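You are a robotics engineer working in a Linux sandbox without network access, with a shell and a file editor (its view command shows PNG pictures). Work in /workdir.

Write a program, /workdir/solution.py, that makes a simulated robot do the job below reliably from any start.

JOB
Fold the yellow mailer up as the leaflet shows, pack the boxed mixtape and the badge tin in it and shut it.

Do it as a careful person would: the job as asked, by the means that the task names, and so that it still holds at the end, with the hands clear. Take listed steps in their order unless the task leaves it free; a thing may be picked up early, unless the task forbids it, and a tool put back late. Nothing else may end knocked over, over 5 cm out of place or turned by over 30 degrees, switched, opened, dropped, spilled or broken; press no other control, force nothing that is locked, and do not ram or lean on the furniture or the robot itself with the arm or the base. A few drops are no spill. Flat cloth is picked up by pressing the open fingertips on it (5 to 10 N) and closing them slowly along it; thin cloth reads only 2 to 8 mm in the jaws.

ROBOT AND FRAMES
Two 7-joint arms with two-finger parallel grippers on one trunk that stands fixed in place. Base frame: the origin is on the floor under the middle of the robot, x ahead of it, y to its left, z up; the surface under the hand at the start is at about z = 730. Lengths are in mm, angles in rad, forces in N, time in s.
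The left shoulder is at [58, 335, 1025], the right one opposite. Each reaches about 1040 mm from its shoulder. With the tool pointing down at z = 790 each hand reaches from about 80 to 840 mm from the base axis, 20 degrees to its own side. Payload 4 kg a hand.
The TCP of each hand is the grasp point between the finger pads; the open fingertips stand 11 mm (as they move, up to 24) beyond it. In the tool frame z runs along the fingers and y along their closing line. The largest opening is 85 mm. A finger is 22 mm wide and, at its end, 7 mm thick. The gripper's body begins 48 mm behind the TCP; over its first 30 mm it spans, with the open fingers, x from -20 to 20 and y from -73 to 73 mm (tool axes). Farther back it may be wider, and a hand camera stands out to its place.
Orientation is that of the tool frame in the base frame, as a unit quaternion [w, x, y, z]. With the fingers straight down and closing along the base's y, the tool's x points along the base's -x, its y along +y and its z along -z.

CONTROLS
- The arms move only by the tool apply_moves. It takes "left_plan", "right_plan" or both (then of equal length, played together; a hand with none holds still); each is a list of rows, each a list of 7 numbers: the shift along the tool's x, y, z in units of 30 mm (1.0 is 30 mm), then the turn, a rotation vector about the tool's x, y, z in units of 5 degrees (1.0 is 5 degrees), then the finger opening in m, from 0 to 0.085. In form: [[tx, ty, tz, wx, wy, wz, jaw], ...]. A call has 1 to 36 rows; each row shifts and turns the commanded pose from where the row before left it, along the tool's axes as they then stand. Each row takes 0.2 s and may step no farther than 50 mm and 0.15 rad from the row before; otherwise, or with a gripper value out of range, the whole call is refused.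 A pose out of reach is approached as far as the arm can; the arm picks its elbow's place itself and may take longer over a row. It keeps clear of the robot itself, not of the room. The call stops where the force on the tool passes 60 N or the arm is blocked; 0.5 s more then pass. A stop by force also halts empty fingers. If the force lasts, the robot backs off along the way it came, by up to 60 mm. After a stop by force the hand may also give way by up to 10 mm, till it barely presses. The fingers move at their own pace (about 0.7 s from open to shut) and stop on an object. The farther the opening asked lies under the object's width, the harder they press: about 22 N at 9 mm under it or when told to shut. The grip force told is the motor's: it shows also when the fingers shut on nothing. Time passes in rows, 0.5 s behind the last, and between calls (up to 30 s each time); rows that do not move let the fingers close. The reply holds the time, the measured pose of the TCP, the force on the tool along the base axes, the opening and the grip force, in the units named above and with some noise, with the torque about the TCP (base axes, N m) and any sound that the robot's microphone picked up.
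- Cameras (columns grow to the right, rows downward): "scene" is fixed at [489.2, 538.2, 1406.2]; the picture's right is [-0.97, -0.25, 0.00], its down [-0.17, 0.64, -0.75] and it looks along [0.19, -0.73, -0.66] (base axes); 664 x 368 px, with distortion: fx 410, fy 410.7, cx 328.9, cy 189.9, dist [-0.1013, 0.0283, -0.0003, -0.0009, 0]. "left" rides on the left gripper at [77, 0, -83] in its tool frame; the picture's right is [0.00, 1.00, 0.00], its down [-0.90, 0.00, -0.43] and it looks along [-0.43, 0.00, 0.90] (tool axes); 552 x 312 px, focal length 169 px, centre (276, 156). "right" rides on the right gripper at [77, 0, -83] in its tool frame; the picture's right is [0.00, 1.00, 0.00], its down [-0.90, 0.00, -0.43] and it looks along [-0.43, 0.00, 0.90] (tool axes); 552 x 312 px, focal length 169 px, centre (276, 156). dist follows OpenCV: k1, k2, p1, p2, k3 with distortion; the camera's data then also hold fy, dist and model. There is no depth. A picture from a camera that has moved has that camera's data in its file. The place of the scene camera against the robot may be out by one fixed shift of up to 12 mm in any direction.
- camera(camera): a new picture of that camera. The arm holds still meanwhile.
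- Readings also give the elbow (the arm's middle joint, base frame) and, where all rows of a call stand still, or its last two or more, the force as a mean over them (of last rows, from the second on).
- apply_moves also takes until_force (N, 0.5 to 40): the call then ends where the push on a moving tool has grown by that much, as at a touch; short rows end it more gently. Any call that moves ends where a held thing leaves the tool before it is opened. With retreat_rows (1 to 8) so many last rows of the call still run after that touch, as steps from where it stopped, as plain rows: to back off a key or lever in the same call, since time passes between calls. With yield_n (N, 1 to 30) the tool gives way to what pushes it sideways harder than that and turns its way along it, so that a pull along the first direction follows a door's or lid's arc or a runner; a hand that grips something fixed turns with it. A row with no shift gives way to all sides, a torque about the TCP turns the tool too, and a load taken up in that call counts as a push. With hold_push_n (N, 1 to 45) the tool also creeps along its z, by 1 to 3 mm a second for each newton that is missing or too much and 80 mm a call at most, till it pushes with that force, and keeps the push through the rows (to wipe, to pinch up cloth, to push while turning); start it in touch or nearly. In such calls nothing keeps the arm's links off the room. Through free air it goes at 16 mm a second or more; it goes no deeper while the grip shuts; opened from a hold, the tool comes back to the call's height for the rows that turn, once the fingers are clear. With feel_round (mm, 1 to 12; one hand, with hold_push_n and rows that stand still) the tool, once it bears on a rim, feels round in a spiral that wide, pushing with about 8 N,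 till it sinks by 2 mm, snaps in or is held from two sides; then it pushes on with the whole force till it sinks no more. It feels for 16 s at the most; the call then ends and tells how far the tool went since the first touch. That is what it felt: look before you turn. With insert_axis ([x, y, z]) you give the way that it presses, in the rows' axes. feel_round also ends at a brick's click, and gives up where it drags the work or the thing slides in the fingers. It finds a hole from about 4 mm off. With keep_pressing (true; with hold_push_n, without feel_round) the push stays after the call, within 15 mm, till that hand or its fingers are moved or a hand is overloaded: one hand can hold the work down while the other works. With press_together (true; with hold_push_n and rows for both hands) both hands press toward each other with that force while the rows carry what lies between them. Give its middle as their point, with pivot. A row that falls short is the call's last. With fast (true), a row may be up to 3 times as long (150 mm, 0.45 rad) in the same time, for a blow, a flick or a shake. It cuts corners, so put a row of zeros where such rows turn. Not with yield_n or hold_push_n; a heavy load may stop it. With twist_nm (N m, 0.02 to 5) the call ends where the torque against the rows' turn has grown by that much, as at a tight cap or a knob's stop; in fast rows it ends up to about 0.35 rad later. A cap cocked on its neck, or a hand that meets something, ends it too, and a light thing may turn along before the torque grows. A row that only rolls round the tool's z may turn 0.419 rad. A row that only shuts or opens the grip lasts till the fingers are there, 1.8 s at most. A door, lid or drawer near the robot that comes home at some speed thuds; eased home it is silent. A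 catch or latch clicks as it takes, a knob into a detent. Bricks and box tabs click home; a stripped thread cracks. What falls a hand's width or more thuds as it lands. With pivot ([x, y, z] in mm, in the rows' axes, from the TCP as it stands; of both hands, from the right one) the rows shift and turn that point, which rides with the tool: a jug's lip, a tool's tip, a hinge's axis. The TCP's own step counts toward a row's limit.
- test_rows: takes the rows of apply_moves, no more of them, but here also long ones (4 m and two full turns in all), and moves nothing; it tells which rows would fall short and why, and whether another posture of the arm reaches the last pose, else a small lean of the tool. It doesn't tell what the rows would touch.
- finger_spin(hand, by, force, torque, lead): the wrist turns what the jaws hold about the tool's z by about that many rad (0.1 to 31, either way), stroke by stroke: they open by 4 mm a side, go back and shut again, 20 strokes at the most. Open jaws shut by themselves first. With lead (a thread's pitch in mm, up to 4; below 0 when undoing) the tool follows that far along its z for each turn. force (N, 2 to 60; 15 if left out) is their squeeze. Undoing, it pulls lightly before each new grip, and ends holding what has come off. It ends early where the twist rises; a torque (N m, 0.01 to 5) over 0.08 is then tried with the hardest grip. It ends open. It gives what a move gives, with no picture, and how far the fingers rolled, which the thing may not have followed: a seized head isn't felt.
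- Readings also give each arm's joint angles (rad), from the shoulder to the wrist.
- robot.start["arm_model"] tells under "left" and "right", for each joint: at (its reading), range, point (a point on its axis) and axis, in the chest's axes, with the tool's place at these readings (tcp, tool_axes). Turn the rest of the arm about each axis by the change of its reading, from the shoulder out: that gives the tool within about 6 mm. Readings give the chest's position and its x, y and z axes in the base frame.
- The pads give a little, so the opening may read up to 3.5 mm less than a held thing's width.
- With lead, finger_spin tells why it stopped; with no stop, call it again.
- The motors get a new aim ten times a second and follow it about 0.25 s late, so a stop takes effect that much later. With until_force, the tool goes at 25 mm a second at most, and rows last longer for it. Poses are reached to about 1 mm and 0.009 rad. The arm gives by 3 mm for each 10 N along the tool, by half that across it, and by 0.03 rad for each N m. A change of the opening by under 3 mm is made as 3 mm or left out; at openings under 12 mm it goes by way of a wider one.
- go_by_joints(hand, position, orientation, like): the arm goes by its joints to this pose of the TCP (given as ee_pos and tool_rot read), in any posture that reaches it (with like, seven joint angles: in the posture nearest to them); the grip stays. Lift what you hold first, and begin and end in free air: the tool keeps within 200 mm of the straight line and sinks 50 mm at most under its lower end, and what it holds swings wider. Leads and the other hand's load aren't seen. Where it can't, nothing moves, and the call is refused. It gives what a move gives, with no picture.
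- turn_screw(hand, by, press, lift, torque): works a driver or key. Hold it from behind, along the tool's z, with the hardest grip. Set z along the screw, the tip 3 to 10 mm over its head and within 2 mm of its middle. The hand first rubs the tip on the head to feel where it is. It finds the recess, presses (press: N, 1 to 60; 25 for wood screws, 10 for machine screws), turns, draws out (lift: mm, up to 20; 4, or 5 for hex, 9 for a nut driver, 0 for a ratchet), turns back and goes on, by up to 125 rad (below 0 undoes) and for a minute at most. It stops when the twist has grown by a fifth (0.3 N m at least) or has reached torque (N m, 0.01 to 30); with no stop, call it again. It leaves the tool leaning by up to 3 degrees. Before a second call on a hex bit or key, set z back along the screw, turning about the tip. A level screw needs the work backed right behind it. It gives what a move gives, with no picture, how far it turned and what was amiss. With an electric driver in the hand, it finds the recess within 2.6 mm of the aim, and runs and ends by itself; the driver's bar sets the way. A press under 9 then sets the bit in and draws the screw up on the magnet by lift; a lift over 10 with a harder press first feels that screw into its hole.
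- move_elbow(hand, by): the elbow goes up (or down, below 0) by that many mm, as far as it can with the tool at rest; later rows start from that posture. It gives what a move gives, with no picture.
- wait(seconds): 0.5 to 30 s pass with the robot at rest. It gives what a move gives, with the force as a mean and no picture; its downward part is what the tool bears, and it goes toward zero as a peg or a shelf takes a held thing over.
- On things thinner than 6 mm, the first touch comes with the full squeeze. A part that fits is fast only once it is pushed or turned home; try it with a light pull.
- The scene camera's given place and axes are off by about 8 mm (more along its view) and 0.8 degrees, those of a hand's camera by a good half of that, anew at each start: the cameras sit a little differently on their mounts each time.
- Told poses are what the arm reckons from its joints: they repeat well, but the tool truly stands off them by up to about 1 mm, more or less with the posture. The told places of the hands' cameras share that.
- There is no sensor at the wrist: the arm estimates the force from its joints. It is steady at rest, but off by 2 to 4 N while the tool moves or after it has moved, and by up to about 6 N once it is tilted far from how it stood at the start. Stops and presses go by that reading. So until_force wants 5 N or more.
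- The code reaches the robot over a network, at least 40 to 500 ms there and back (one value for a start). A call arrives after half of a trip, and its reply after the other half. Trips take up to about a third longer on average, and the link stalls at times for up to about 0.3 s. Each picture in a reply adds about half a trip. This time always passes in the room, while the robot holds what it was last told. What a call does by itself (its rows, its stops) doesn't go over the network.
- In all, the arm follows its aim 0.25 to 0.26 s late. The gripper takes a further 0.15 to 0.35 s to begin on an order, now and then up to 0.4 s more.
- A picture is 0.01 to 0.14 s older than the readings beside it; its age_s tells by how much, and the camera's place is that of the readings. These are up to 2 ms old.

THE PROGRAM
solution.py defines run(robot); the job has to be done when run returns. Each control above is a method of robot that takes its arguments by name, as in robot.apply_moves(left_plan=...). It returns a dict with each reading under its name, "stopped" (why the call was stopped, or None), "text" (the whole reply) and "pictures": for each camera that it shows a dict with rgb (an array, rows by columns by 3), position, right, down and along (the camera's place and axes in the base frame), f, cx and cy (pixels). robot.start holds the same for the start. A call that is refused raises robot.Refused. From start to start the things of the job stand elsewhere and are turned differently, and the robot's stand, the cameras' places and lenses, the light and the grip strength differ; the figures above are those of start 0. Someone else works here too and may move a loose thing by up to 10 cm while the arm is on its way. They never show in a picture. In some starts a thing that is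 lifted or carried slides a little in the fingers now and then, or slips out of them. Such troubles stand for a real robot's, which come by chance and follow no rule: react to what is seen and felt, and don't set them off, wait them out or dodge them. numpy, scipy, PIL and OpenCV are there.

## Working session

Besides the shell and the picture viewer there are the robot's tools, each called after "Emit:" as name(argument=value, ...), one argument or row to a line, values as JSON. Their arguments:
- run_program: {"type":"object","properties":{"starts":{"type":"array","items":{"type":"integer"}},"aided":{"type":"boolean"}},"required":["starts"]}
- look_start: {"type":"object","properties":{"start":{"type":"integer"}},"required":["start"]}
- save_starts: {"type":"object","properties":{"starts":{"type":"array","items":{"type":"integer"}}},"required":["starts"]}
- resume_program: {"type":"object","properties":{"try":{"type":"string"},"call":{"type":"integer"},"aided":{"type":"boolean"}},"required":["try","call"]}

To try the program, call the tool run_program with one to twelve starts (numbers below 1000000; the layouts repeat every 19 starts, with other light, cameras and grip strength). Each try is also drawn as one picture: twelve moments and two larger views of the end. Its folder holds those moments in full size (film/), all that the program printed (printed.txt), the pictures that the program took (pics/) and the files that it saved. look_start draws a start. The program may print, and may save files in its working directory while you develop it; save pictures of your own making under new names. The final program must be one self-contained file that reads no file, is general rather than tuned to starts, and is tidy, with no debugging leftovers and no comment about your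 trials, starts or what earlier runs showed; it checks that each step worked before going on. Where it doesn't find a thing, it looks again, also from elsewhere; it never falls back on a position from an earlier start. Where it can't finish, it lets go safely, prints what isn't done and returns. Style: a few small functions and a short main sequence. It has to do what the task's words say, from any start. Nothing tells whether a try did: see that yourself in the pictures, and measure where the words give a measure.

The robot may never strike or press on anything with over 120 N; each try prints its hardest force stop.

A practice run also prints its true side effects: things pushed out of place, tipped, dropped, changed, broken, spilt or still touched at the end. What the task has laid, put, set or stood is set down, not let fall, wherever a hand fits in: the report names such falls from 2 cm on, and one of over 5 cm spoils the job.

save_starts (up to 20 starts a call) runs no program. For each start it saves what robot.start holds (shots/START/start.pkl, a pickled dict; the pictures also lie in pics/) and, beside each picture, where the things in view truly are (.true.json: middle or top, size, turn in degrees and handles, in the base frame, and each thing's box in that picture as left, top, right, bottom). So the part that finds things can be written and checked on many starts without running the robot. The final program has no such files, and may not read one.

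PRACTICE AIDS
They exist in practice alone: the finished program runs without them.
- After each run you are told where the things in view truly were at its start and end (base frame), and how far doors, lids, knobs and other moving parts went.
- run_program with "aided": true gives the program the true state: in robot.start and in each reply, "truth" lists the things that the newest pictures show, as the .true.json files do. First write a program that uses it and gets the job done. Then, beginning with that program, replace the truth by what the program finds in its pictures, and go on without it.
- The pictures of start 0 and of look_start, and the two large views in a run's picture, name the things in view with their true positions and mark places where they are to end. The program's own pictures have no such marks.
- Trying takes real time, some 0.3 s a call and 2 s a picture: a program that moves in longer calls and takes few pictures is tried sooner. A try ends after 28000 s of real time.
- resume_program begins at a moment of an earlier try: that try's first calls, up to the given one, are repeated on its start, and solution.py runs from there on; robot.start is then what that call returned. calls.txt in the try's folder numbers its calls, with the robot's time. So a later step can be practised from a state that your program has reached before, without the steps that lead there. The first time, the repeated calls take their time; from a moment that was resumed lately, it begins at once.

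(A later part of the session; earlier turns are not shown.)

```bash
cd /workdir; cat src/motion.py src/model.py src/look.py src/main.py
```

```text
import re

import cv2
import numpy as np
from scipy.spatial.transform import Rotation

HAND = {1: 'left', -1: 'right'}      # a side is +1 (left) or -1 (right) throughout
UP = np.array([0.0, 0.0, 1.0])
TABLE = 730.0


class Trouble(Exception):
    """A step that could not be done."""


def attempt(step, *arguments, times=3):
    """Repeat a step, which tells whether it worked, till it has."""
    if not any(step(*arguments) for _ in range(times)):
        raise Trouble('could not ' + step.__name__.replace('_', ' '))


# ---------------------------------------------------------------- poses

def turn(axis, degrees):
    axis = np.asarray(axis, float)
    return Rotation.from_rotvec(axis / np.linalg.norm(axis) * np.radians(degrees)).as_matrix()


def aim(ahead=0.0, left=0.0, spin=0.0):
    """Tool axes: fingers down, spun about the vertical, then leant to point ahead and to the left."""
    return turn([1, 0, 0], left) @ turn([0, 1, 0], -ahead) @ turn(UP, spin) @ np.diag([-1.0, 1.0, -1.0])


def pointing(tilt, heading, spin=0.0):
    """Tool axes: fingers down and spun about the vertical, then tilted to point toward this heading."""
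    return turn([*polar(1.0, heading - 90), 0.0], tilt) @ aim(spin=spin)


def inward(side, tilt, ahead=0.0):
    """Tool axes that point from this side toward the middle (and so many degrees ahead), the camera on top."""
    return pointing(tilt, -side * (90 - ahead), side * (90 + ahead))


def blend(value, start, end, first, last):
    """Goes from first to last as value goes from start to end."""
    return first + (last - first) * float(np.clip((value - start) / (end - start), 0, 1))


def polar(radius, degrees):
    return radius * np.array([np.cos(np.radians(degrees)), np.sin(np.radians(degrees))])


def finger_reach(jaw):
    """How far the fingertips stand beyond the TCP at this opening."""
    return np.sqrt(57.5 ** 2 - (jaw / 2 - 5.5) ** 2) - 33.0


def row(start, end):
    """The row of apply_moves that leads from one goal (TCP position, tool axes, opening) to the next."""
    shift, spin = (end[0] - start[0]) @ start[1], Rotation.from_matrix(start[1].T @ end[1]).as_rotvec()
    return [float(v) for v in (*shift / 30, *np.degrees(spin) / 5, end[2] / 1000)]


class Place:
    """A frame lying on the table: x ahead, y to the left, z up from the table top."""

    def __init__(self, x, y, yaw=0.0):
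        self.move_to(x, y, yaw)

    def move_to(self, x, y, yaw):
        self.pose = np.array([x, y, yaw], float)
        self.origin, self.yaw, self.axes = np.array([x, y, TABLE]), yaw, turn(UP, yaw)

    def lies_at(self, pose, within):
        return np.all(np.abs(self.pose - pose) < within)

    def world(self, points):
        return np.asarray(points, float) @ self.axes.T + self.origin

    def local(self, points):
        return (np.asarray(points, float) - self.origin) @ self.axes

    def tip(self, point, axes, jaw=0.0, offset=(0.0, 0.0)):
        """The goal that puts the middle of the fingertips (or a spot beside it) at this point."""
        axes = self.axes @ axes
        return self.world(point) - axes @ [*offset, finger_reach(jaw)], axes, jaw

    def touch(self, point, normal, axes):
        """The goal that sets the shut fingertips' nearest corner on a face with this outward normal."""
        return self.tip(point, axes, 0.0, -np.clip(4 * np.asarray(normal) @ axes[:, :2], -1, 1) * (11, 7))


# ---------------------------------------------------------------- arms

class Arms:
    """Moves the hands through goals (TCP position, tool axes, opening in mm) in the base frame."""

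    def __init__(self, robot):
        self.robot, self.state = robot, dict(robot.start)
        self.goal = {s: (*self.pose(s), min(self.width(s), 85.0)) for s in HAND}
        self.mounts = {s: np.zeros(6) for s in HAND}
        self.loaded, self.clicks = set(), 0

    def pose(self, side):
        w, x, y, z = self.state[HAND[side] + '_tool_rot']
        return np.array(self.state[HAND[side] + '_ee_pos'], float), Rotation.from_quat([x, y, z, w]).as_matrix()

    def width(self, side):
        return max(float(self.state[HAND[side] + '_grip_width']), 0.0)

    def tips(self, side):
        position, axes = self.pose(side)
        return position + axes[:, 2] * finger_reach(self.width(side))

    def settle(self, side):
        """Take the measured pose for the commanded one."""
        self.goal[side] = (*self.pose(side), self.goal[side][2])

    def shifted(self, side, by, jaw=None):
        position, axes, now = self.goal[side]
        return position + by, axes, now if jaw is None else jaw

    def call(self, control, **options):
        try:
            reply = getattr(self.robot, control)(**options)
        except self.robot.Refused as refusal:
            raise Trouble(str(refusal)) from None
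        self.state.update(reply)
        self.clicks += str(reply.get('heard')).count('click')
        return reply

    def steps(self, paths, step):
        """Cut paths ({side: goals}, played together) into a list of {side: goal}, each one row from the last."""
        steps = [{s: self.goal[s] for s in paths}]
        for i in range(max(map(len, paths.values()))):
            legs = {}
            for s, path in paths.items():
                (p, axes, _), (q, to_axes, jaw) = steps[-1][s], path[min(i, len(path) - 1)]
                legs[s] = p, axes, q - p, Rotation.from_matrix(axes.T @ to_axes).as_rotvec(), jaw
            n = int(np.ceil(max(max(np.linalg.norm(d) / step, np.linalg.norm(w) / 0.145, 0.5)
                                for _, _, d, w, _ in legs.values())))
            steps += [{s: (p + d * k / n, axes @ Rotation.from_rotvec(w * k / n).as_matrix(), jaw)
                       for s, (p, axes, d, w, jaw) in legs.items()} for k in range(1, n + 1)]
        return steps[1:]

    def move(self, paths, step=48.0, carrying=False, **options):
        """Play paths together. False if ended by a touch that was asked for, or by losing what is carried."""
        steps = self.steps(paths, step)
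        while steps:
            part, plans = steps[:36], {}
            for s in paths:
                goals = [self.goal[s]] + [each[s] for each in part]
                plans[HAND[s] + '_plan'] = [row(a, b) for a, b in zip(goals, goals[1:])]
            reply = self.call('apply_moves', **plans, **options)
            why = reply['stopped'] or ''.join(f'{k}: {v}' for k, v in reply.items() if 'as far as the arm can' in k)
            if not why:
                self.goal.update(part[-1])
                steps = steps[36:]
                continue
            done = min(int((re.findall(r'row (\d+)', why) or [1])[0]), len(part))
            self.goal.update(part[done - 1])
            for s in HAND:
                self.settle(s)
            if 'left the tool' in why and not carrying:      # only a flap that sprang out of the fingers
                rest = steps[done:]
                steps = self.steps({s: [each[s] for each in rest] for s in paths}, step) if rest else []
            elif 'left the tool' in why or 'as much as was asked' in why:
                return False
            else:
                raise Trouble(why)
        return True

    def travel(self, paths):
        """A move that ends in free air, where the commanded pose can be squared with the measured one."""
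        self.move(paths)
        for s in paths:
            if np.linalg.norm(self.pose(s)[0] - self.goal[s][0]) > 2.0:
                self.settle(s)

    def press(self, side, newtons):
        """Come down on what lies just under the hand, and stay pressed on it."""
        if self.move({side: [self.shifted(side, -22 * UP)]}, step=5, until_force=6):
            raise Trouble('nothing under the hand to hold')
        down = [float(v) for v in -self.goal[side][1][2]]
        self.move({side: [self.goal[side]] * 5}, hold_push_n=newtons, keep_pressing=True, insert_axis=down)
        self.settle(side)

    def rise(self, side, height):
        """Draw the hand back along its fingers till it is this high over the table."""
        position, axes, _ = self.goal[side]
        way = UP if axes[2, 2] > -0.8 else axes[:, 2] / axes[2, 2]
        if position[2] < TABLE + height:
            self.travel({side: [self.shifted(side, way * (TABLE + height - position[2]))]})

    def view(self, side):
        return View(self.call('camera', camera=HAND[side])['pictures'][HAND[side]], self.mounts[side])


# ---------------------------------------------------------------- the mailer

def mirrored(half):
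    return half + [(x, -y) for x, y in half[::-1]]


def mailer_panels():
    """Name: (parent, a point on the crease, the way out from the crease, outline), all as the blank lies flat.

    The blank's frame has its origin in the middle of the floor, x toward the lid and y to the left."""
    corner = [(226 + 20 * np.sin(a), 67 + 20 * np.cos(a)) for a in np.radians([0, 22, 45, 68, 90])]
    ear = [(55.5, 100), (55.5, 147), (83.5, 147), (98, 122), (100, 100)]
    wing = [(104, 92), (107, 103), (115, 114), (128, 123), (147, 130.5), (183, 130.5), (197, 92)]
    panels = {
        'floor': (None, (0, 0), (1, 0), mirrored([(-52.5, 103.2), (52.5, 103.2)])),
        'front': ('floor', (-52.5, 0), (-1, 0), mirrored([(-101.5, 100), (-52.5, 100)])),
        'back': ('floor', (52.5, 0), (1, 0), mirrored([(52.5, 100), (101.5, 100)])),
        'lid': ('back', (101.5, 0), (1, 0), mirrored([(101.5, 92), (204.5, 92)])),
        'tuck': ('lid', (204.5, 0), (1, 0), mirrored([(204.5, 87)] + corner)),
    }
    for s in HAND:
        def strip(near, far, half):
            return [(-half, near), (-half, far), (half, far), (half, near)]
        for name, parent, crease, outline in (
                ('outer', 'floor', 103.2, strip(103.2, 152.3, 52.5)),
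                ('top', ('outer', s), 152.3, strip(152.3, 159.2, 50)),
                ('inner', ('top', s), 159.2, strip(159.2, 205.5, 49)),
                ('front ear', 'front', 100, [(-x, y) for x, y in ear]),
                ('back ear', 'back', 100, ear),
                ('wing', 'lid', 92, wing)):
            panels[name, s] = (parent, (0, s * crease), (0, s), [(x, s * y) for x, y in outline])
    return panels


PANELS = mailer_panels()
CARD = 3.0


def panel_frames(folds):
    """For each panel, the turn and shift that take it from the flat blank to where these folds (degrees) put it."""
    frames = {None: (np.eye(3), np.zeros(3))}
    for name, (parent, crease, out, _) in PANELS.items():
        axes, shift = frames[parent]
        fold, pivot = turn([out[1], -out[0], 0], folds.get(name, 0.0)), np.array([*crease, CARD / 2])
        frames[name] = axes @ fold, shift + axes @ (pivot - fold @ pivot)
    return frames


def block(outline, low, high):
    """The faces of a prism, top and bottom first, each with its corners running anticlockwise from outside."""
    outline = list(outline)[::1 if cv2.contourArea(np.float32(outline), oriented=True) > 0 else -1]
    faces = [[(*p, high) for p in outline], [(*p, low) for p in outline[::-1]]]
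    faces += [[(*p, low), (*q, low), (*q, high), (*p, high)] for p, q in zip(outline, outline[1:] + outline[:1])]
    return [np.array(face, float) for face in faces]


def rectangle(x, y):
    return [(x / 2, -y / 2), (x / 2, y / 2), (-x / 2, y / 2), (-x / 2, -y / 2)]


class Mailer(Place):
    """Where the mailer's floor lies, and how far its panels are folded."""
    cards = {name: block(panel[3], 0.4, CARD - 0.4)[:2] for name, panel in PANELS.items()}   # cut edges are not yellow

    def __init__(self, x, y, yaw=0.0, folds=()):
        super().__init__(x, y, yaw)
        self.folds = dict(folds)

    def faces(self):
        return [self.world(face @ axes.T + shift)
                for name, (axes, shift) in panel_frames(self.folds).items() for face in self.cards.get(name, ())]


class Mixtape(Place):
    """Its length lies along y. It stands on a long edge or lies flat, on the table or on something this high."""
    name, colour, side, size = 'mixtape', 'pink', 1, (69.0, 109.0, 17.0)
    berth = 27, 27, 4      # along the mailer's y: where it is lowered, where it is left, and how far off it may lie
    postures = [(yaw, standing) for yaw in range(-90, 90, 10) for standing in (False, True)]

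    def __init__(self, x, y, yaw=0.0, standing=False, on=0.0):
        super().__init__(x, y, (yaw + 90) % 180 - 90)
        self.standing, self.on = standing, on

    def faces(self):
        across, length, high = self.size[::-1] if self.standing else self.size
        return [self.world(face) for face in block(rectangle(across, length), self.on, self.on + high)[::2]]


class Tin(Place):
    name, colour, side, size = 'badge tin', 'blue', -1, (50.0, 50.0, 21.0)
    berth = -61, -53, 8
    postures = [(0, False)]

    def __init__(self, x, y, yaw=0.0, standing=False, on=0.0):
        super().__init__(x, y)
        self.standing, self.on = False, on

    def faces(self):
        """Only its lid looks blue."""
        return [self.world([(*polar(self.size[0] / 2, a), self.on + self.size[2] - 3) for a in range(0, 360, 24)])]


def finger_pads(position, axes, jaw):
    pad = block(rectangle(22, 7), finger_reach(jaw) - 33, finger_reach(jaw))
    return [position + (face + (0, s * (jaw / 2 + 3.5), 0)) @ axes.T for s in HAND for face in pad]


# ---------------------------------------------------------------- looking

POSTURE = [-0.15, 0.5, -0.75, 1.36, 0.33, 1.42, 2.4]      # leaves the wrist room to turn its camera inward


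def overview(side, height=0.0):
    return np.array([510, 180 * side, 1050 + height]), aim(ahead=20, spin=10 * side), 0


def survey(arms):
    """Set the hands' cameras right by the blank and their fingers. Gives the blank, the table's edge and the views."""
    for s in HAND:
        position, axes, _ = overview(s)
        x, y, z, w = Rotation.from_matrix(axes).as_quat().tolist()
        arms.call('go_by_joints', hand=HAND[s], position=position.tolist(), orientation=[w, x, y, z], like=POSTURE)
        arms.settle(s)

    def flat(values):
        return Mailer(*values).faces()
    for height in (0, 40, 80):
        arms.mounts = {s: np.zeros(6) for s in HAND}
        arms.travel({s: [overview(s, height)] for s in HAND})
        views = [arms.view(s) for s in HAND]
        arms.travel({s: [(np.array([650, 290 * s, 980.0 + height]), inward(s, 45), 56)] * 3 for s in HAND})
        views += [arms.view(s) for s in HAND]
        pads = [(view, 'black', lambda _, faces=finger_pads(*arms.pose(s), arms.width(s)): faces)
                for s, view in zip(HAND, views[2:])]
        arms.travel({s: [Place(440, 0).tip((0, 160 * s, 205 + height), inward(s, 35))] for s in HAND})
        views += [arms.view(s) for s in HAND]
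        fit(pads, [], [], arms.mounts.values(), reaches=(12, 8, 5))
        blank = [(view, 'yellow', flat) for view in views]
        pose = search(views[:2], Mailer(650, 0), 240, np.arange(-60, 61, 5))
        pose = fit(blank, pose, [50, 50, 20], reaches=(10, 7, 5))
        pose = fit(blank + pads, pose, [50, 50, 20], arms.mounts.values(), reaches=(7, 5, 3, 3, 2, 2))
        edge = table_edge(views[2:4])
        if edge and min(match([view], 'yellow', flat(pose)) for view in views) > 0.9:
            return Mailer(*pose), edge, views
    raise Trouble('the flat mailer is not to be seen')


def inspect(arms, box, sides, made=()):
    """Look at the mailer from these sides and note where it is. Tells whether the folds just made have held."""
    made = dict(made)
    for x, y, z in ((-160, 160, 205), (-180, 200, 270), (-20, 240, 330)):
        arms.travel({s: [box.tip((x, s * y, z), inward(s, 35))] for s in sides})
        seen = measure_mailer([arms.view(s) for s in sides], box, made)
        if seen:
            box.move_to(*seen.pose)
            box.folds = seen.folds
            return all(seen.folds[name] == angle for name, angle in made.items())
    raise Trouble('the mailer is not to be seen')


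def find(arms, kind, near=None):
    """Look for a thing from above the place where it was last seen, then from farther off."""
    side = kind.side
    lookouts = [Place(600, 330 * side).tip((0, 0, 300), inward(side, 15)), overview(side),
                Place(690, 260 * side).tip((0, 0, 300), inward(side, 35)), overview(side, 100)]
    if near:
        over = Place(min(near.origin[0], 690), side * np.clip(side * near.origin[1], 270, 420))
        lookouts.insert(0, over.tip((0, 0, 220), inward(side, 0), 85))
    arms.rise(side, 210)
    for goal in lookouts:
        arms.travel({side: [goal]})
        thing = measure_thing([arms.view(side)], kind, near)
        if thing:
            return thing
    raise Trouble(f'the {kind.name} is not to be seen')


# ---------------------------------------------------------------- the job

def stand_clear(arms):
    """Set down what a hand still holds, open both hands and take them up and away."""
    for side in HAND:
        try:
            if side in arms.loaded:
                arms.move({side: [arms.shifted(side, -100 * UP)]}, step=5, until_force=8)
            arms.move({side: [arms.shifted(side, 0, min(arms.width(side) + 10, 85))] * 2})
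            arms.rise(side, 230)
            arms.travel({side: [Place(520, 280 * side).tip((0, 0, 260), inward(side, 20), 85)]})
        except Trouble as trouble:
            print(f'The {HAND[side]} hand could not withdraw: {trouble}')


def run(robot):
    arms = Arms(robot)
    left_to_do = ['fold the mailer', 'pack the mixtape', 'pack the badge tin', 'shut the mailer']
    try:
        box, edge, views = survey(arms)
        spots = {kind: Place(edge.origin[0] + 185, 380 * kind.side) for kind in (Mixtape, Tin)}
        things = [set_aside(arms, measure_thing(views, kind) or find(arms, kind), spots[kind]) for kind in spots]
        fold_tray(arms, box, edge)
        left_to_do.pop(0)
        for thing in things:
            pack(arms, box, thing, spots[type(thing)])
            left_to_do.pop(0)
        shut(arms, box)
    except Trouble as trouble:
        print(f'Stopped: {trouble}. Not done: {", ".join(left_to_do)}.')
    stand_clear(arms)
```

```bash
cd /workdir; cat src/fold.py
```

```text
# ---------------------------------------------------------------- folding

FAR, NEAR = (-11, 0), (11, 0)      # the fingertips' corners far from and near to the hand's camera
EARS = ('front ear', 'back ear')
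OVERHANGING, STANDING = 27, 70     # from the table's edge to the floor's middle, while folding and afterwards


def slide_blank(arms, box, goal):
    """Cage the flat blank by two corners between an ear and a side flap, and slide it to this place."""
    def pulled(side):
        return 1 if (box.world((0, side * 154, 0)) - goal.world((0, side * 154, 0))) @ box.axes[:, 0] > -1 else -1

    def corner(place, side, gap, height):
        end = pulled(side)
        return place.tip((end * (52.5 + gap), side * (159 + gap), height),
                         aim(ahead=10 * (end > 0), spin=90 * side), 0, (0, 7 * side * end))
    arms.travel({s: [corner(box, s, 7, 110), corner(box, s, 7, 10)] for s in HAND})
    seen = measure_mailer([arms.view(s) for s in HAND], box, {})
    if seen and seen.lies_at(box.pose, 6):
        arms.move({s: [corner(box, s, 7, -1), corner(box, s, 0, -1)] for s in HAND}, step=10)
        between = [Place(*box.pose + k * (goal.pose - box.pose)) for k in (0.25, 0.5, 0.75, 1)]
        arms.move({s: [corner(place, s, 0, -1.5) for place in between] for s in HAND}, step=14)
        arms.travel({s: [corner(goal, s, 5, 1), corner(goal, s, 5, 30)] for s in HAND})
        box.move_to(*goal.pose)
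    inspect(arms, box, HAND)
    return ready(box, goal)


def ready(box, goal):
    return box.lies_at(goal.pose, (3.5, 15, 2.5))


def fold_back_wall(arms, box, goal):
    """Rock the blank on the table's edge to get a finger under the lid, then sweep the lid over."""
    if not ready(box, goal):
        arms.rise(-1, 100)
        attempt(slide_blank, arms, box, goal, times=4)
    rock, hold, under = aim(ahead=45), aim(ahead=70), inward(1, 62)
    arms.travel({-1: [box.tip((-90, 40, 70), rock, 0, NEAR), box.tip((-90, 40, 10), rock, 0, NEAR)],
                 1: [box.tip((155, 150, 70), under), box.tip((155, 150, 12), under)]})
    arms.move({-1: [box.tip((-88, 40, -16), rock, 0, NEAR)]}, step=10)
    arms.move({1: [box.tip((155, 102, 12), under)]})
    arms.travel({-1: [box.tip((-90, 40, 20), rock, 0, NEAR), box.tip((-4, 55, 16), hold, 0, NEAR)]})
    arms.press(-1, 28)

    def behind(angle):
        x, z = polar(blend(angle, 90, 140, 105, 75), angle) + polar(14, angle - 90)
        return box.tip((52.5 + x, blend(angle, 15, 50, 102, 75), z),
                       inward(1, blend(angle, 15, 50, 62, 80), blend(angle, 40, 90, 0, -15)))
    arms.move({1: [behind(a) for a in range(20, 161, 10)]})
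    arms.call('wait', seconds=4)
    arms.travel({1: [behind(a) for a in range(135, 59, -15)] + [box.tip((130, 175, 100), inward(1, 70)),
                                                                box.tip((0, 190, 200), inward(1, 45))]})
    return inspect(arms, box, [1], {'back': 86})


def fold_front_wall(arms, box):
    """Come under the overhanging front wall and fold it far over."""
    hold, under = aim(left=-45, ahead=9), aim(ahead=50)
    arms.travel({1: [box.tip((-15, 190, 130), hold)]})
    arms.travel({-1: [arms.shifted(-1, 25 * UP), box.tip((-110, -20, 40), under, 0, FAR)]})
    arms.travel({1: [box.tip((-5, 52, 70), hold), box.tip((16, 52, 16), hold)],
                 -1: [box.tip((-110, -20, 0), under, 0, FAR), box.tip((-110, -20, -20), under, 0, FAR)]})
    arms.press(1, 32)

    def outside(angle):
        x, z = polar(blend(angle, 40, 90, 36, 42), 180 - angle) + polar(1.5, 270 - angle)
        return box.tip((x - 52.5, -20, z + 1.5), aim(ahead=blend(angle, 80, 155, 50, 15)), 0, FAR)
    arms.move({-1: [box.tip((-84, -20, -20), under, 0, FAR)] + [outside(a) for a in range(5, 171, 15)]})
    arms.call('wait', seconds=4)
    arms.travel({-1: [outside(a) for a in range(135, 59, -25)] + [box.tip((-90, -60, 90), aim(ahead=30))]})
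    box.folds.update({(ear, s): -20 for ear in EARS for s in HAND})
    return inspect(arms, box, [-1], {'front': 88})


def fold_ears(arms, box, side):
    """Sweep each ear of this side round its corner till it nearly lies on its wall. The tray must not move by it."""
    before = box.pose
    for end in (-1, 1):
        axes = aim(left=-32 * side, ahead=8 + 12 * end)

        def spot(out, within, height=11):
            return box.tip((end * (54 - within), side * (100 + out), height), axes)
        sweep = [spot(41, 8), spot(28, 22), spot(8, 28), spot(-12, 32), spot(-24, 30), spot(-30, 22)]
        arms.move({side: [spot(72, -42, 30), spot(72, -42), spot(42, -42)] + sweep + [sweep[-1]] * 11})
        arms.travel({side: [spot(-24, 30), spot(-5, 34), spot(25, 38), spot(72, 30, 20)]})
    return inspect(arms, box, [side], {(ear, side): 88 for ear in EARS}) and box.lies_at(before, (3, 3, 1.5))


def hold_floor(arms, box, side):
    axes = aim(left=-12 * side, ahead=14)
    arms.travel({side: [box.tip((0, side * 200, 85), axes), box.tip((0, side * 36, 80), axes),
                        box.tip((8, side * 36, 14), axes)]})
    arms.press(side, 30)


def leave_floor(arms, box, side):
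    up = 90 * UP - 8 * box.axes[:, 0]
    arms.travel({side: [arms.shifted(side, up), arms.shifted(side, up + box.axes[:, 1] * side * 170)]})


def straighten_walls(arms, box, side):
    """Push the front wall and the lid upright again."""
    front = [box.tip((x, side * y, z), aim(ahead=15), 0, FAR) for x, y, z in (
        (-60, 170, 70), (-80, 60, 70), (-75, 60, 38), (-50, 60, 38), (-50, 60, 38), (-70, 60, 38), (-70, 60, 70))]
    arms.move({side: front + [box.tip((-10, side * 200, 80), inward(side, 60))]})
    arms.move({side: [box.tip((x, side * y, 100), inward(side, 80, -12)) for x, y in (
        (110, 170), (110, 100), (90, 80), (54, 80), (54, 80), (85, 80), (90, 170))] + [
        box.tip((0, side * 190, 200), inward(side, 45))]})
    return inspect(arms, box, [side], {'front': 90, 'back': 88})


def short_of(edge, box, side):
    """By how much a side flap overhangs the table's edge less than it should."""
    return edge.local(box.world((0, side * 190, 0)))[0] - OVERHANGING


def draw_flap_out(arms, box, side, edge):
    """If the tray has turned, hook the side flap from behind and draw it over the table's edge again."""
    def behind(x, z):
        return box.tip((x, side * 182, z), inward(side, 45), 0, FAR)
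    short = short_of(edge, box, side)
    if short > 7:
        arms.travel({side: [behind(64, 40), behind(64, 8)]})
        arms.move({side: [behind(64, -1)] + [behind(46 - short, -1)] * 2}, step=8)      # the tray springs back a little
        arms.travel({side: [behind(62 - short, 1), behind(62 - short, 40)]})
        inspect(arms, box, [side])
    return short_of(edge, box, side) <= 7


def raise_side(arms, box, side, edge):
    """Come under the side flap where it overhangs, and stand it up against the ears."""
    attempt(draw_flap_out, arms, box, side, edge)
    clear = min(3 - short_of(edge, box, side), 0)

    def spot(x, y, z, ahead=28):
        return box.tip((x, side * y, z), inward(side, 50, ahead), 0, NEAR)

    def rising(angle):
        y, z = polar(88, angle) + polar(1.5, angle - 90)
        return spot(blend(angle, 18, 45, -36, -16), 103.2 + y, 1.5 + z, blend(angle, 18, 60, 28, 0))
    arms.travel({side: [spot(-30, 226, 60), spot(-48, 222, 22), spot(clear - 48, 220, -10)]})
    arms.move({side: [spot(clear - 42, 190, -10), spot(clear - 40, 189, 22)] + [rising(a) for a in range(18, 91, 12)]})


def double_wall(side):
    return {('outer', side): 90, ('top', side): 93, ('inner', side): 87}


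def astride(box, side, height, jaw=0.0):
    """The goal with a finger on either face of a side wall."""
    return box.tip((0, side * 99.5, height), aim(ahead=8), jaw)


def roll_wall(arms, box, side):
    """Roll the inner wall over with one finger, the other staying outside, and pinch the two walls."""
    jaw = 50

    def rolling(angle):
        y, z = polar(blend(angle, 180, 230, 38, 35), angle) + polar(2, angle - 90)
        return box.tip((0, side * (blend(angle, 120, 250, 103.2, 96.2) + y), 50.5 + z),
                       aim(left=-side * blend(angle, 135, 225, 42, 0), ahead=8), jaw,
                       (0, -side * (jaw / 2 + blend(angle, 120, 160, 7, 0))))
    arms.move({side: [rolling(a) for a in (85, 85, *range(105, 241, 15))] + [astride(box, side, 14)] * 4})
    for height in (19, 22, 25):      # rising lets jammed tabs slide over the floor
        if arms.width(side) > 12:
            arms.move({side: [astride(box, side, height)] * 3})


def latch_wall(arms, box, side, pinch):
    """Slide a light pinch down the walls, which draws the tabs into their slots, then press on the top."""
    def path(*heights, jaw=0.0):
        return {side: [astride(box, side, height, jaw) for height in heights]}
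    arms.move({side: [arms.shifted(side, 0, 22)] * 2})
    if not arms.move(path(30, jaw=22), step=6, until_force=15):
        raise Trouble('the side wall has sprung open')
    arms.move(path(30, 30, 30, 30, 30, 8, 8, jaw=pinch), step=4)
    pinched = 7.5 < arms.width(side) < 12
    arms.travel(path(8, 8, 8, 64, jaw=24))
    if pinched:
        arms.move(path(62, 62, 62, 48, 42, 36, 36))
        arms.travel(path(62))


def fold_side_wall(arms, box, side, edge):
    arms.clicks = 0
    raise_side(arms, box, side, edge)
    roll_wall(arms, box, side)
    for pinch in (6.5, 8.0, 5.0):
        latch_wall(arms, box, side, pinch)
        if arms.clicks >= 2:
            break
    arms.travel({side: [astride(box, side, 80)]})
    return inspect(arms, box, [side], double_wall(side))


def holds_card(arms, side):
    return 1 < arms.width(side) < 6


def slide_tray(arms, box, goal):
    """Take the upright lid from above and slide the tray to where it stands wholly on the table."""
    def over(place, z, jaw, x=54, y=-10):
        return place.tip((x, y, z), inward(1, 0), jaw)
    arms.travel({1: [over(box, 220, 70, 0, 140), over(box, 220, 70), over(box, 190, 70)]})
    arms.move({1: [over(box, 145, 70)] + [over(box, 136, 0)] * 5})
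    if holds_card(arms, 1):
        arms.move({1: [over(goal, 136, 0)]}, step=15)
        box.move_to(*goal.pose)
    arms.travel({1: [over(box, 136, 40)] * 3 + [over(box, 216, 40), over(box, 216, 0, y=190)]})
    inspect(arms, box, HAND)
    return box.lies_at(goal.pose, (14, 35, 10))


def fold_tray(arms, box, edge):
    """The leaflet's first steps, with the blank overhanging the table's edge so that fingers get under its panels."""
    attempt(fold_back_wall, arms, box, Place(*edge.pose + (OVERHANGING, 0, 0)))
    attempt(fold_front_wall, arms, box, times=2)
    attempt(fold_ears, arms, box, -1)
    attempt(straighten_walls, arms, box, -1)
    attempt(fold_side_wall, arms, box, -1, edge, times=1)
    leave_floor(arms, box, 1)
    hold_floor(arms, box, -1)
    inspect(arms, box, [1])
    attempt(fold_ears, arms, box, 1)
    attempt(fold_side_wall, arms, box, 1, edge, times=1)
    leave_floor(arms, box, -1)
    if not inspect(arms, box, HAND, double_wall(1) | double_wall(-1)):
        raise Trouble('a side wall has sprung open')
    attempt(slide_tray, arms, box, Place(*edge.pose + (STANDING, 0, 0)))


# ---------------------------------------------------------------- shutting

def beside_lid(box, side, x, y, jaw):
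    return box.tip((x, side * y, 112), inward(side, 75), jaw)


def come_beside(arms, box, side, x):
    arms.travel({side: [box.tip((0, side * 190, 180), inward(side, 50), 44), beside_lid(box, side, x, 160, 44)]})


def fold_tuck(arms, box):
    """The right hand holds the lid by its edge while the left bends the tuck flap far over."""
    axes = inward(1, 10)

    def behind(angle, into=0.0):
        normal = polar(1.0, angle)
        x, z = polar(30, 90 + angle) + (1.5 - into) * normal
        return box.touch((53 + x, -40, 153.5 + z), (normal[0], 0, normal[1]), axes)
    come_beside(arms, box, -1, 54)
    arms.move({-1: [beside_lid(box, -1, 54, 76, 44)] + [beside_lid(box, -1, 54, 76, 0)] * 5})
    if holds_card(arms, -1):
        arms.travel({1: [box.tip((0, 40, 220), axes), box.tip((75, -40, 215), axes), behind(0, -10)]})
        arms.move({1: [behind(a, 1 + a / 40) for a in (*range(0, 141, 20), 140, 140)]}, step=14)
        arms.travel({1: [behind(a) for a in (120, 100, 80, 60)] + [box.tip((30, 0, 205), axes)]})
    arms.travel({-1: [arms.shifted(-1, 0, 30)] * 3 + [beside_lid(box, -1, 54, 170, 44)]})
    return inspect(arms, box, HAND, {'tuck': 70})


def fold_wing(arms, box, side):
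    """While the other hand holds the tuck flap, sweep the wing over with one finger and pinch it against the lid."""
    def on_tuck(out, jaw=44):
        x, z = polar(out, 160)
        return box.tip((53 + x, 0, 153.5 + z), aim(ahead=70, spin=-90 * side), jaw)

    def behind(angle):
        y, x = polar(24, -angle) + polar(4.5, 90 - angle)
        return beside_lid(box, side, 79.5 + x, 92 + y, 44)
    arms.travel({-side: [on_tuck(90), on_tuck(60)]})
    arms.move({-side: [on_tuck(12)] + [on_tuck(12, 0)] * 5})
    if holds_card(arms, -side):
        come_beside(arms, box, side, 100)
        arms.move({side: [behind(a) for a in (-25, *range(0, 141, 20))] + [beside_lid(box, side, 51, 68, 8)] * 6})
        arms.travel({side: [beside_lid(box, side, 48, 70, 30)] * 3 + [beside_lid(box, side, 45, 170, 50)]})
    arms.travel({-side: [arms.shifted(-side, 0, 30)] * 3 + [on_tuck(90)]})
    return inspect(arms, box, HAND, {('wing', side): 92})


def hold_wall(arms, box, side):
    """Lay both fingertips on the top of a side wall, clear of the lid's way."""
    axes = inward(side, 82)
    arms.travel({side: [box.tip((0, side * 160, 85), axes, 50, FAR), box.tip((0, side * 99.5, 62), axes, 50, FAR)]})
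    arms.press(side, 36)


def leave_wall(arms, box, side):
    axes = inward(side, 82)
    arms.travel({side: [arms.shifted(side, 45 * UP), box.tip((-20, side * 170, 110), axes, 50, FAR)]})


def shut_lid(arms, box):
    """Bring the lid down, one finger on it and one bending the tuck flap in behind the front wall."""
    axes, jaw = aim(ahead=15, spin=90), 36

    def front_finger(*points):
        return [box.tip((x, 0, z), axes, jaw, (0, jaw / 2)) for x, z in points]
    hold_wall(arms, box, -1)
    inspect(arms, box, [1])
    arms.travel({1: front_finger((40, 205), (76, 190), (76, 142))})
    arms.move({1: front_finger((31, 136), (3, 120), (-13, 106), (-54, 104), (-54, 104), (-50, 92), (-35, 84),
                               (-35, 84), (-36, 68), (-38, 60))}, step=12)
    arms.move({1: front_finger((-62, 58), (-62, 58), (-64, 41), (-64, 38), (-64, 38))}, step=12)
    down = arms.tips(1)[2] < TABLE + 49
    arms.travel({1: front_finger((-66, 110))})
    leave_wall(arms, box, -1)
    return inspect(arms, box, HAND, {'lid': 90, 'tuck': 90}) and down


def shut(arms, box):
    attempt(fold_tuck, arms, box)
    for side in HAND:
        attempt(fold_wing, arms, box, side)
    attempt(shut_lid, arms, box)
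```

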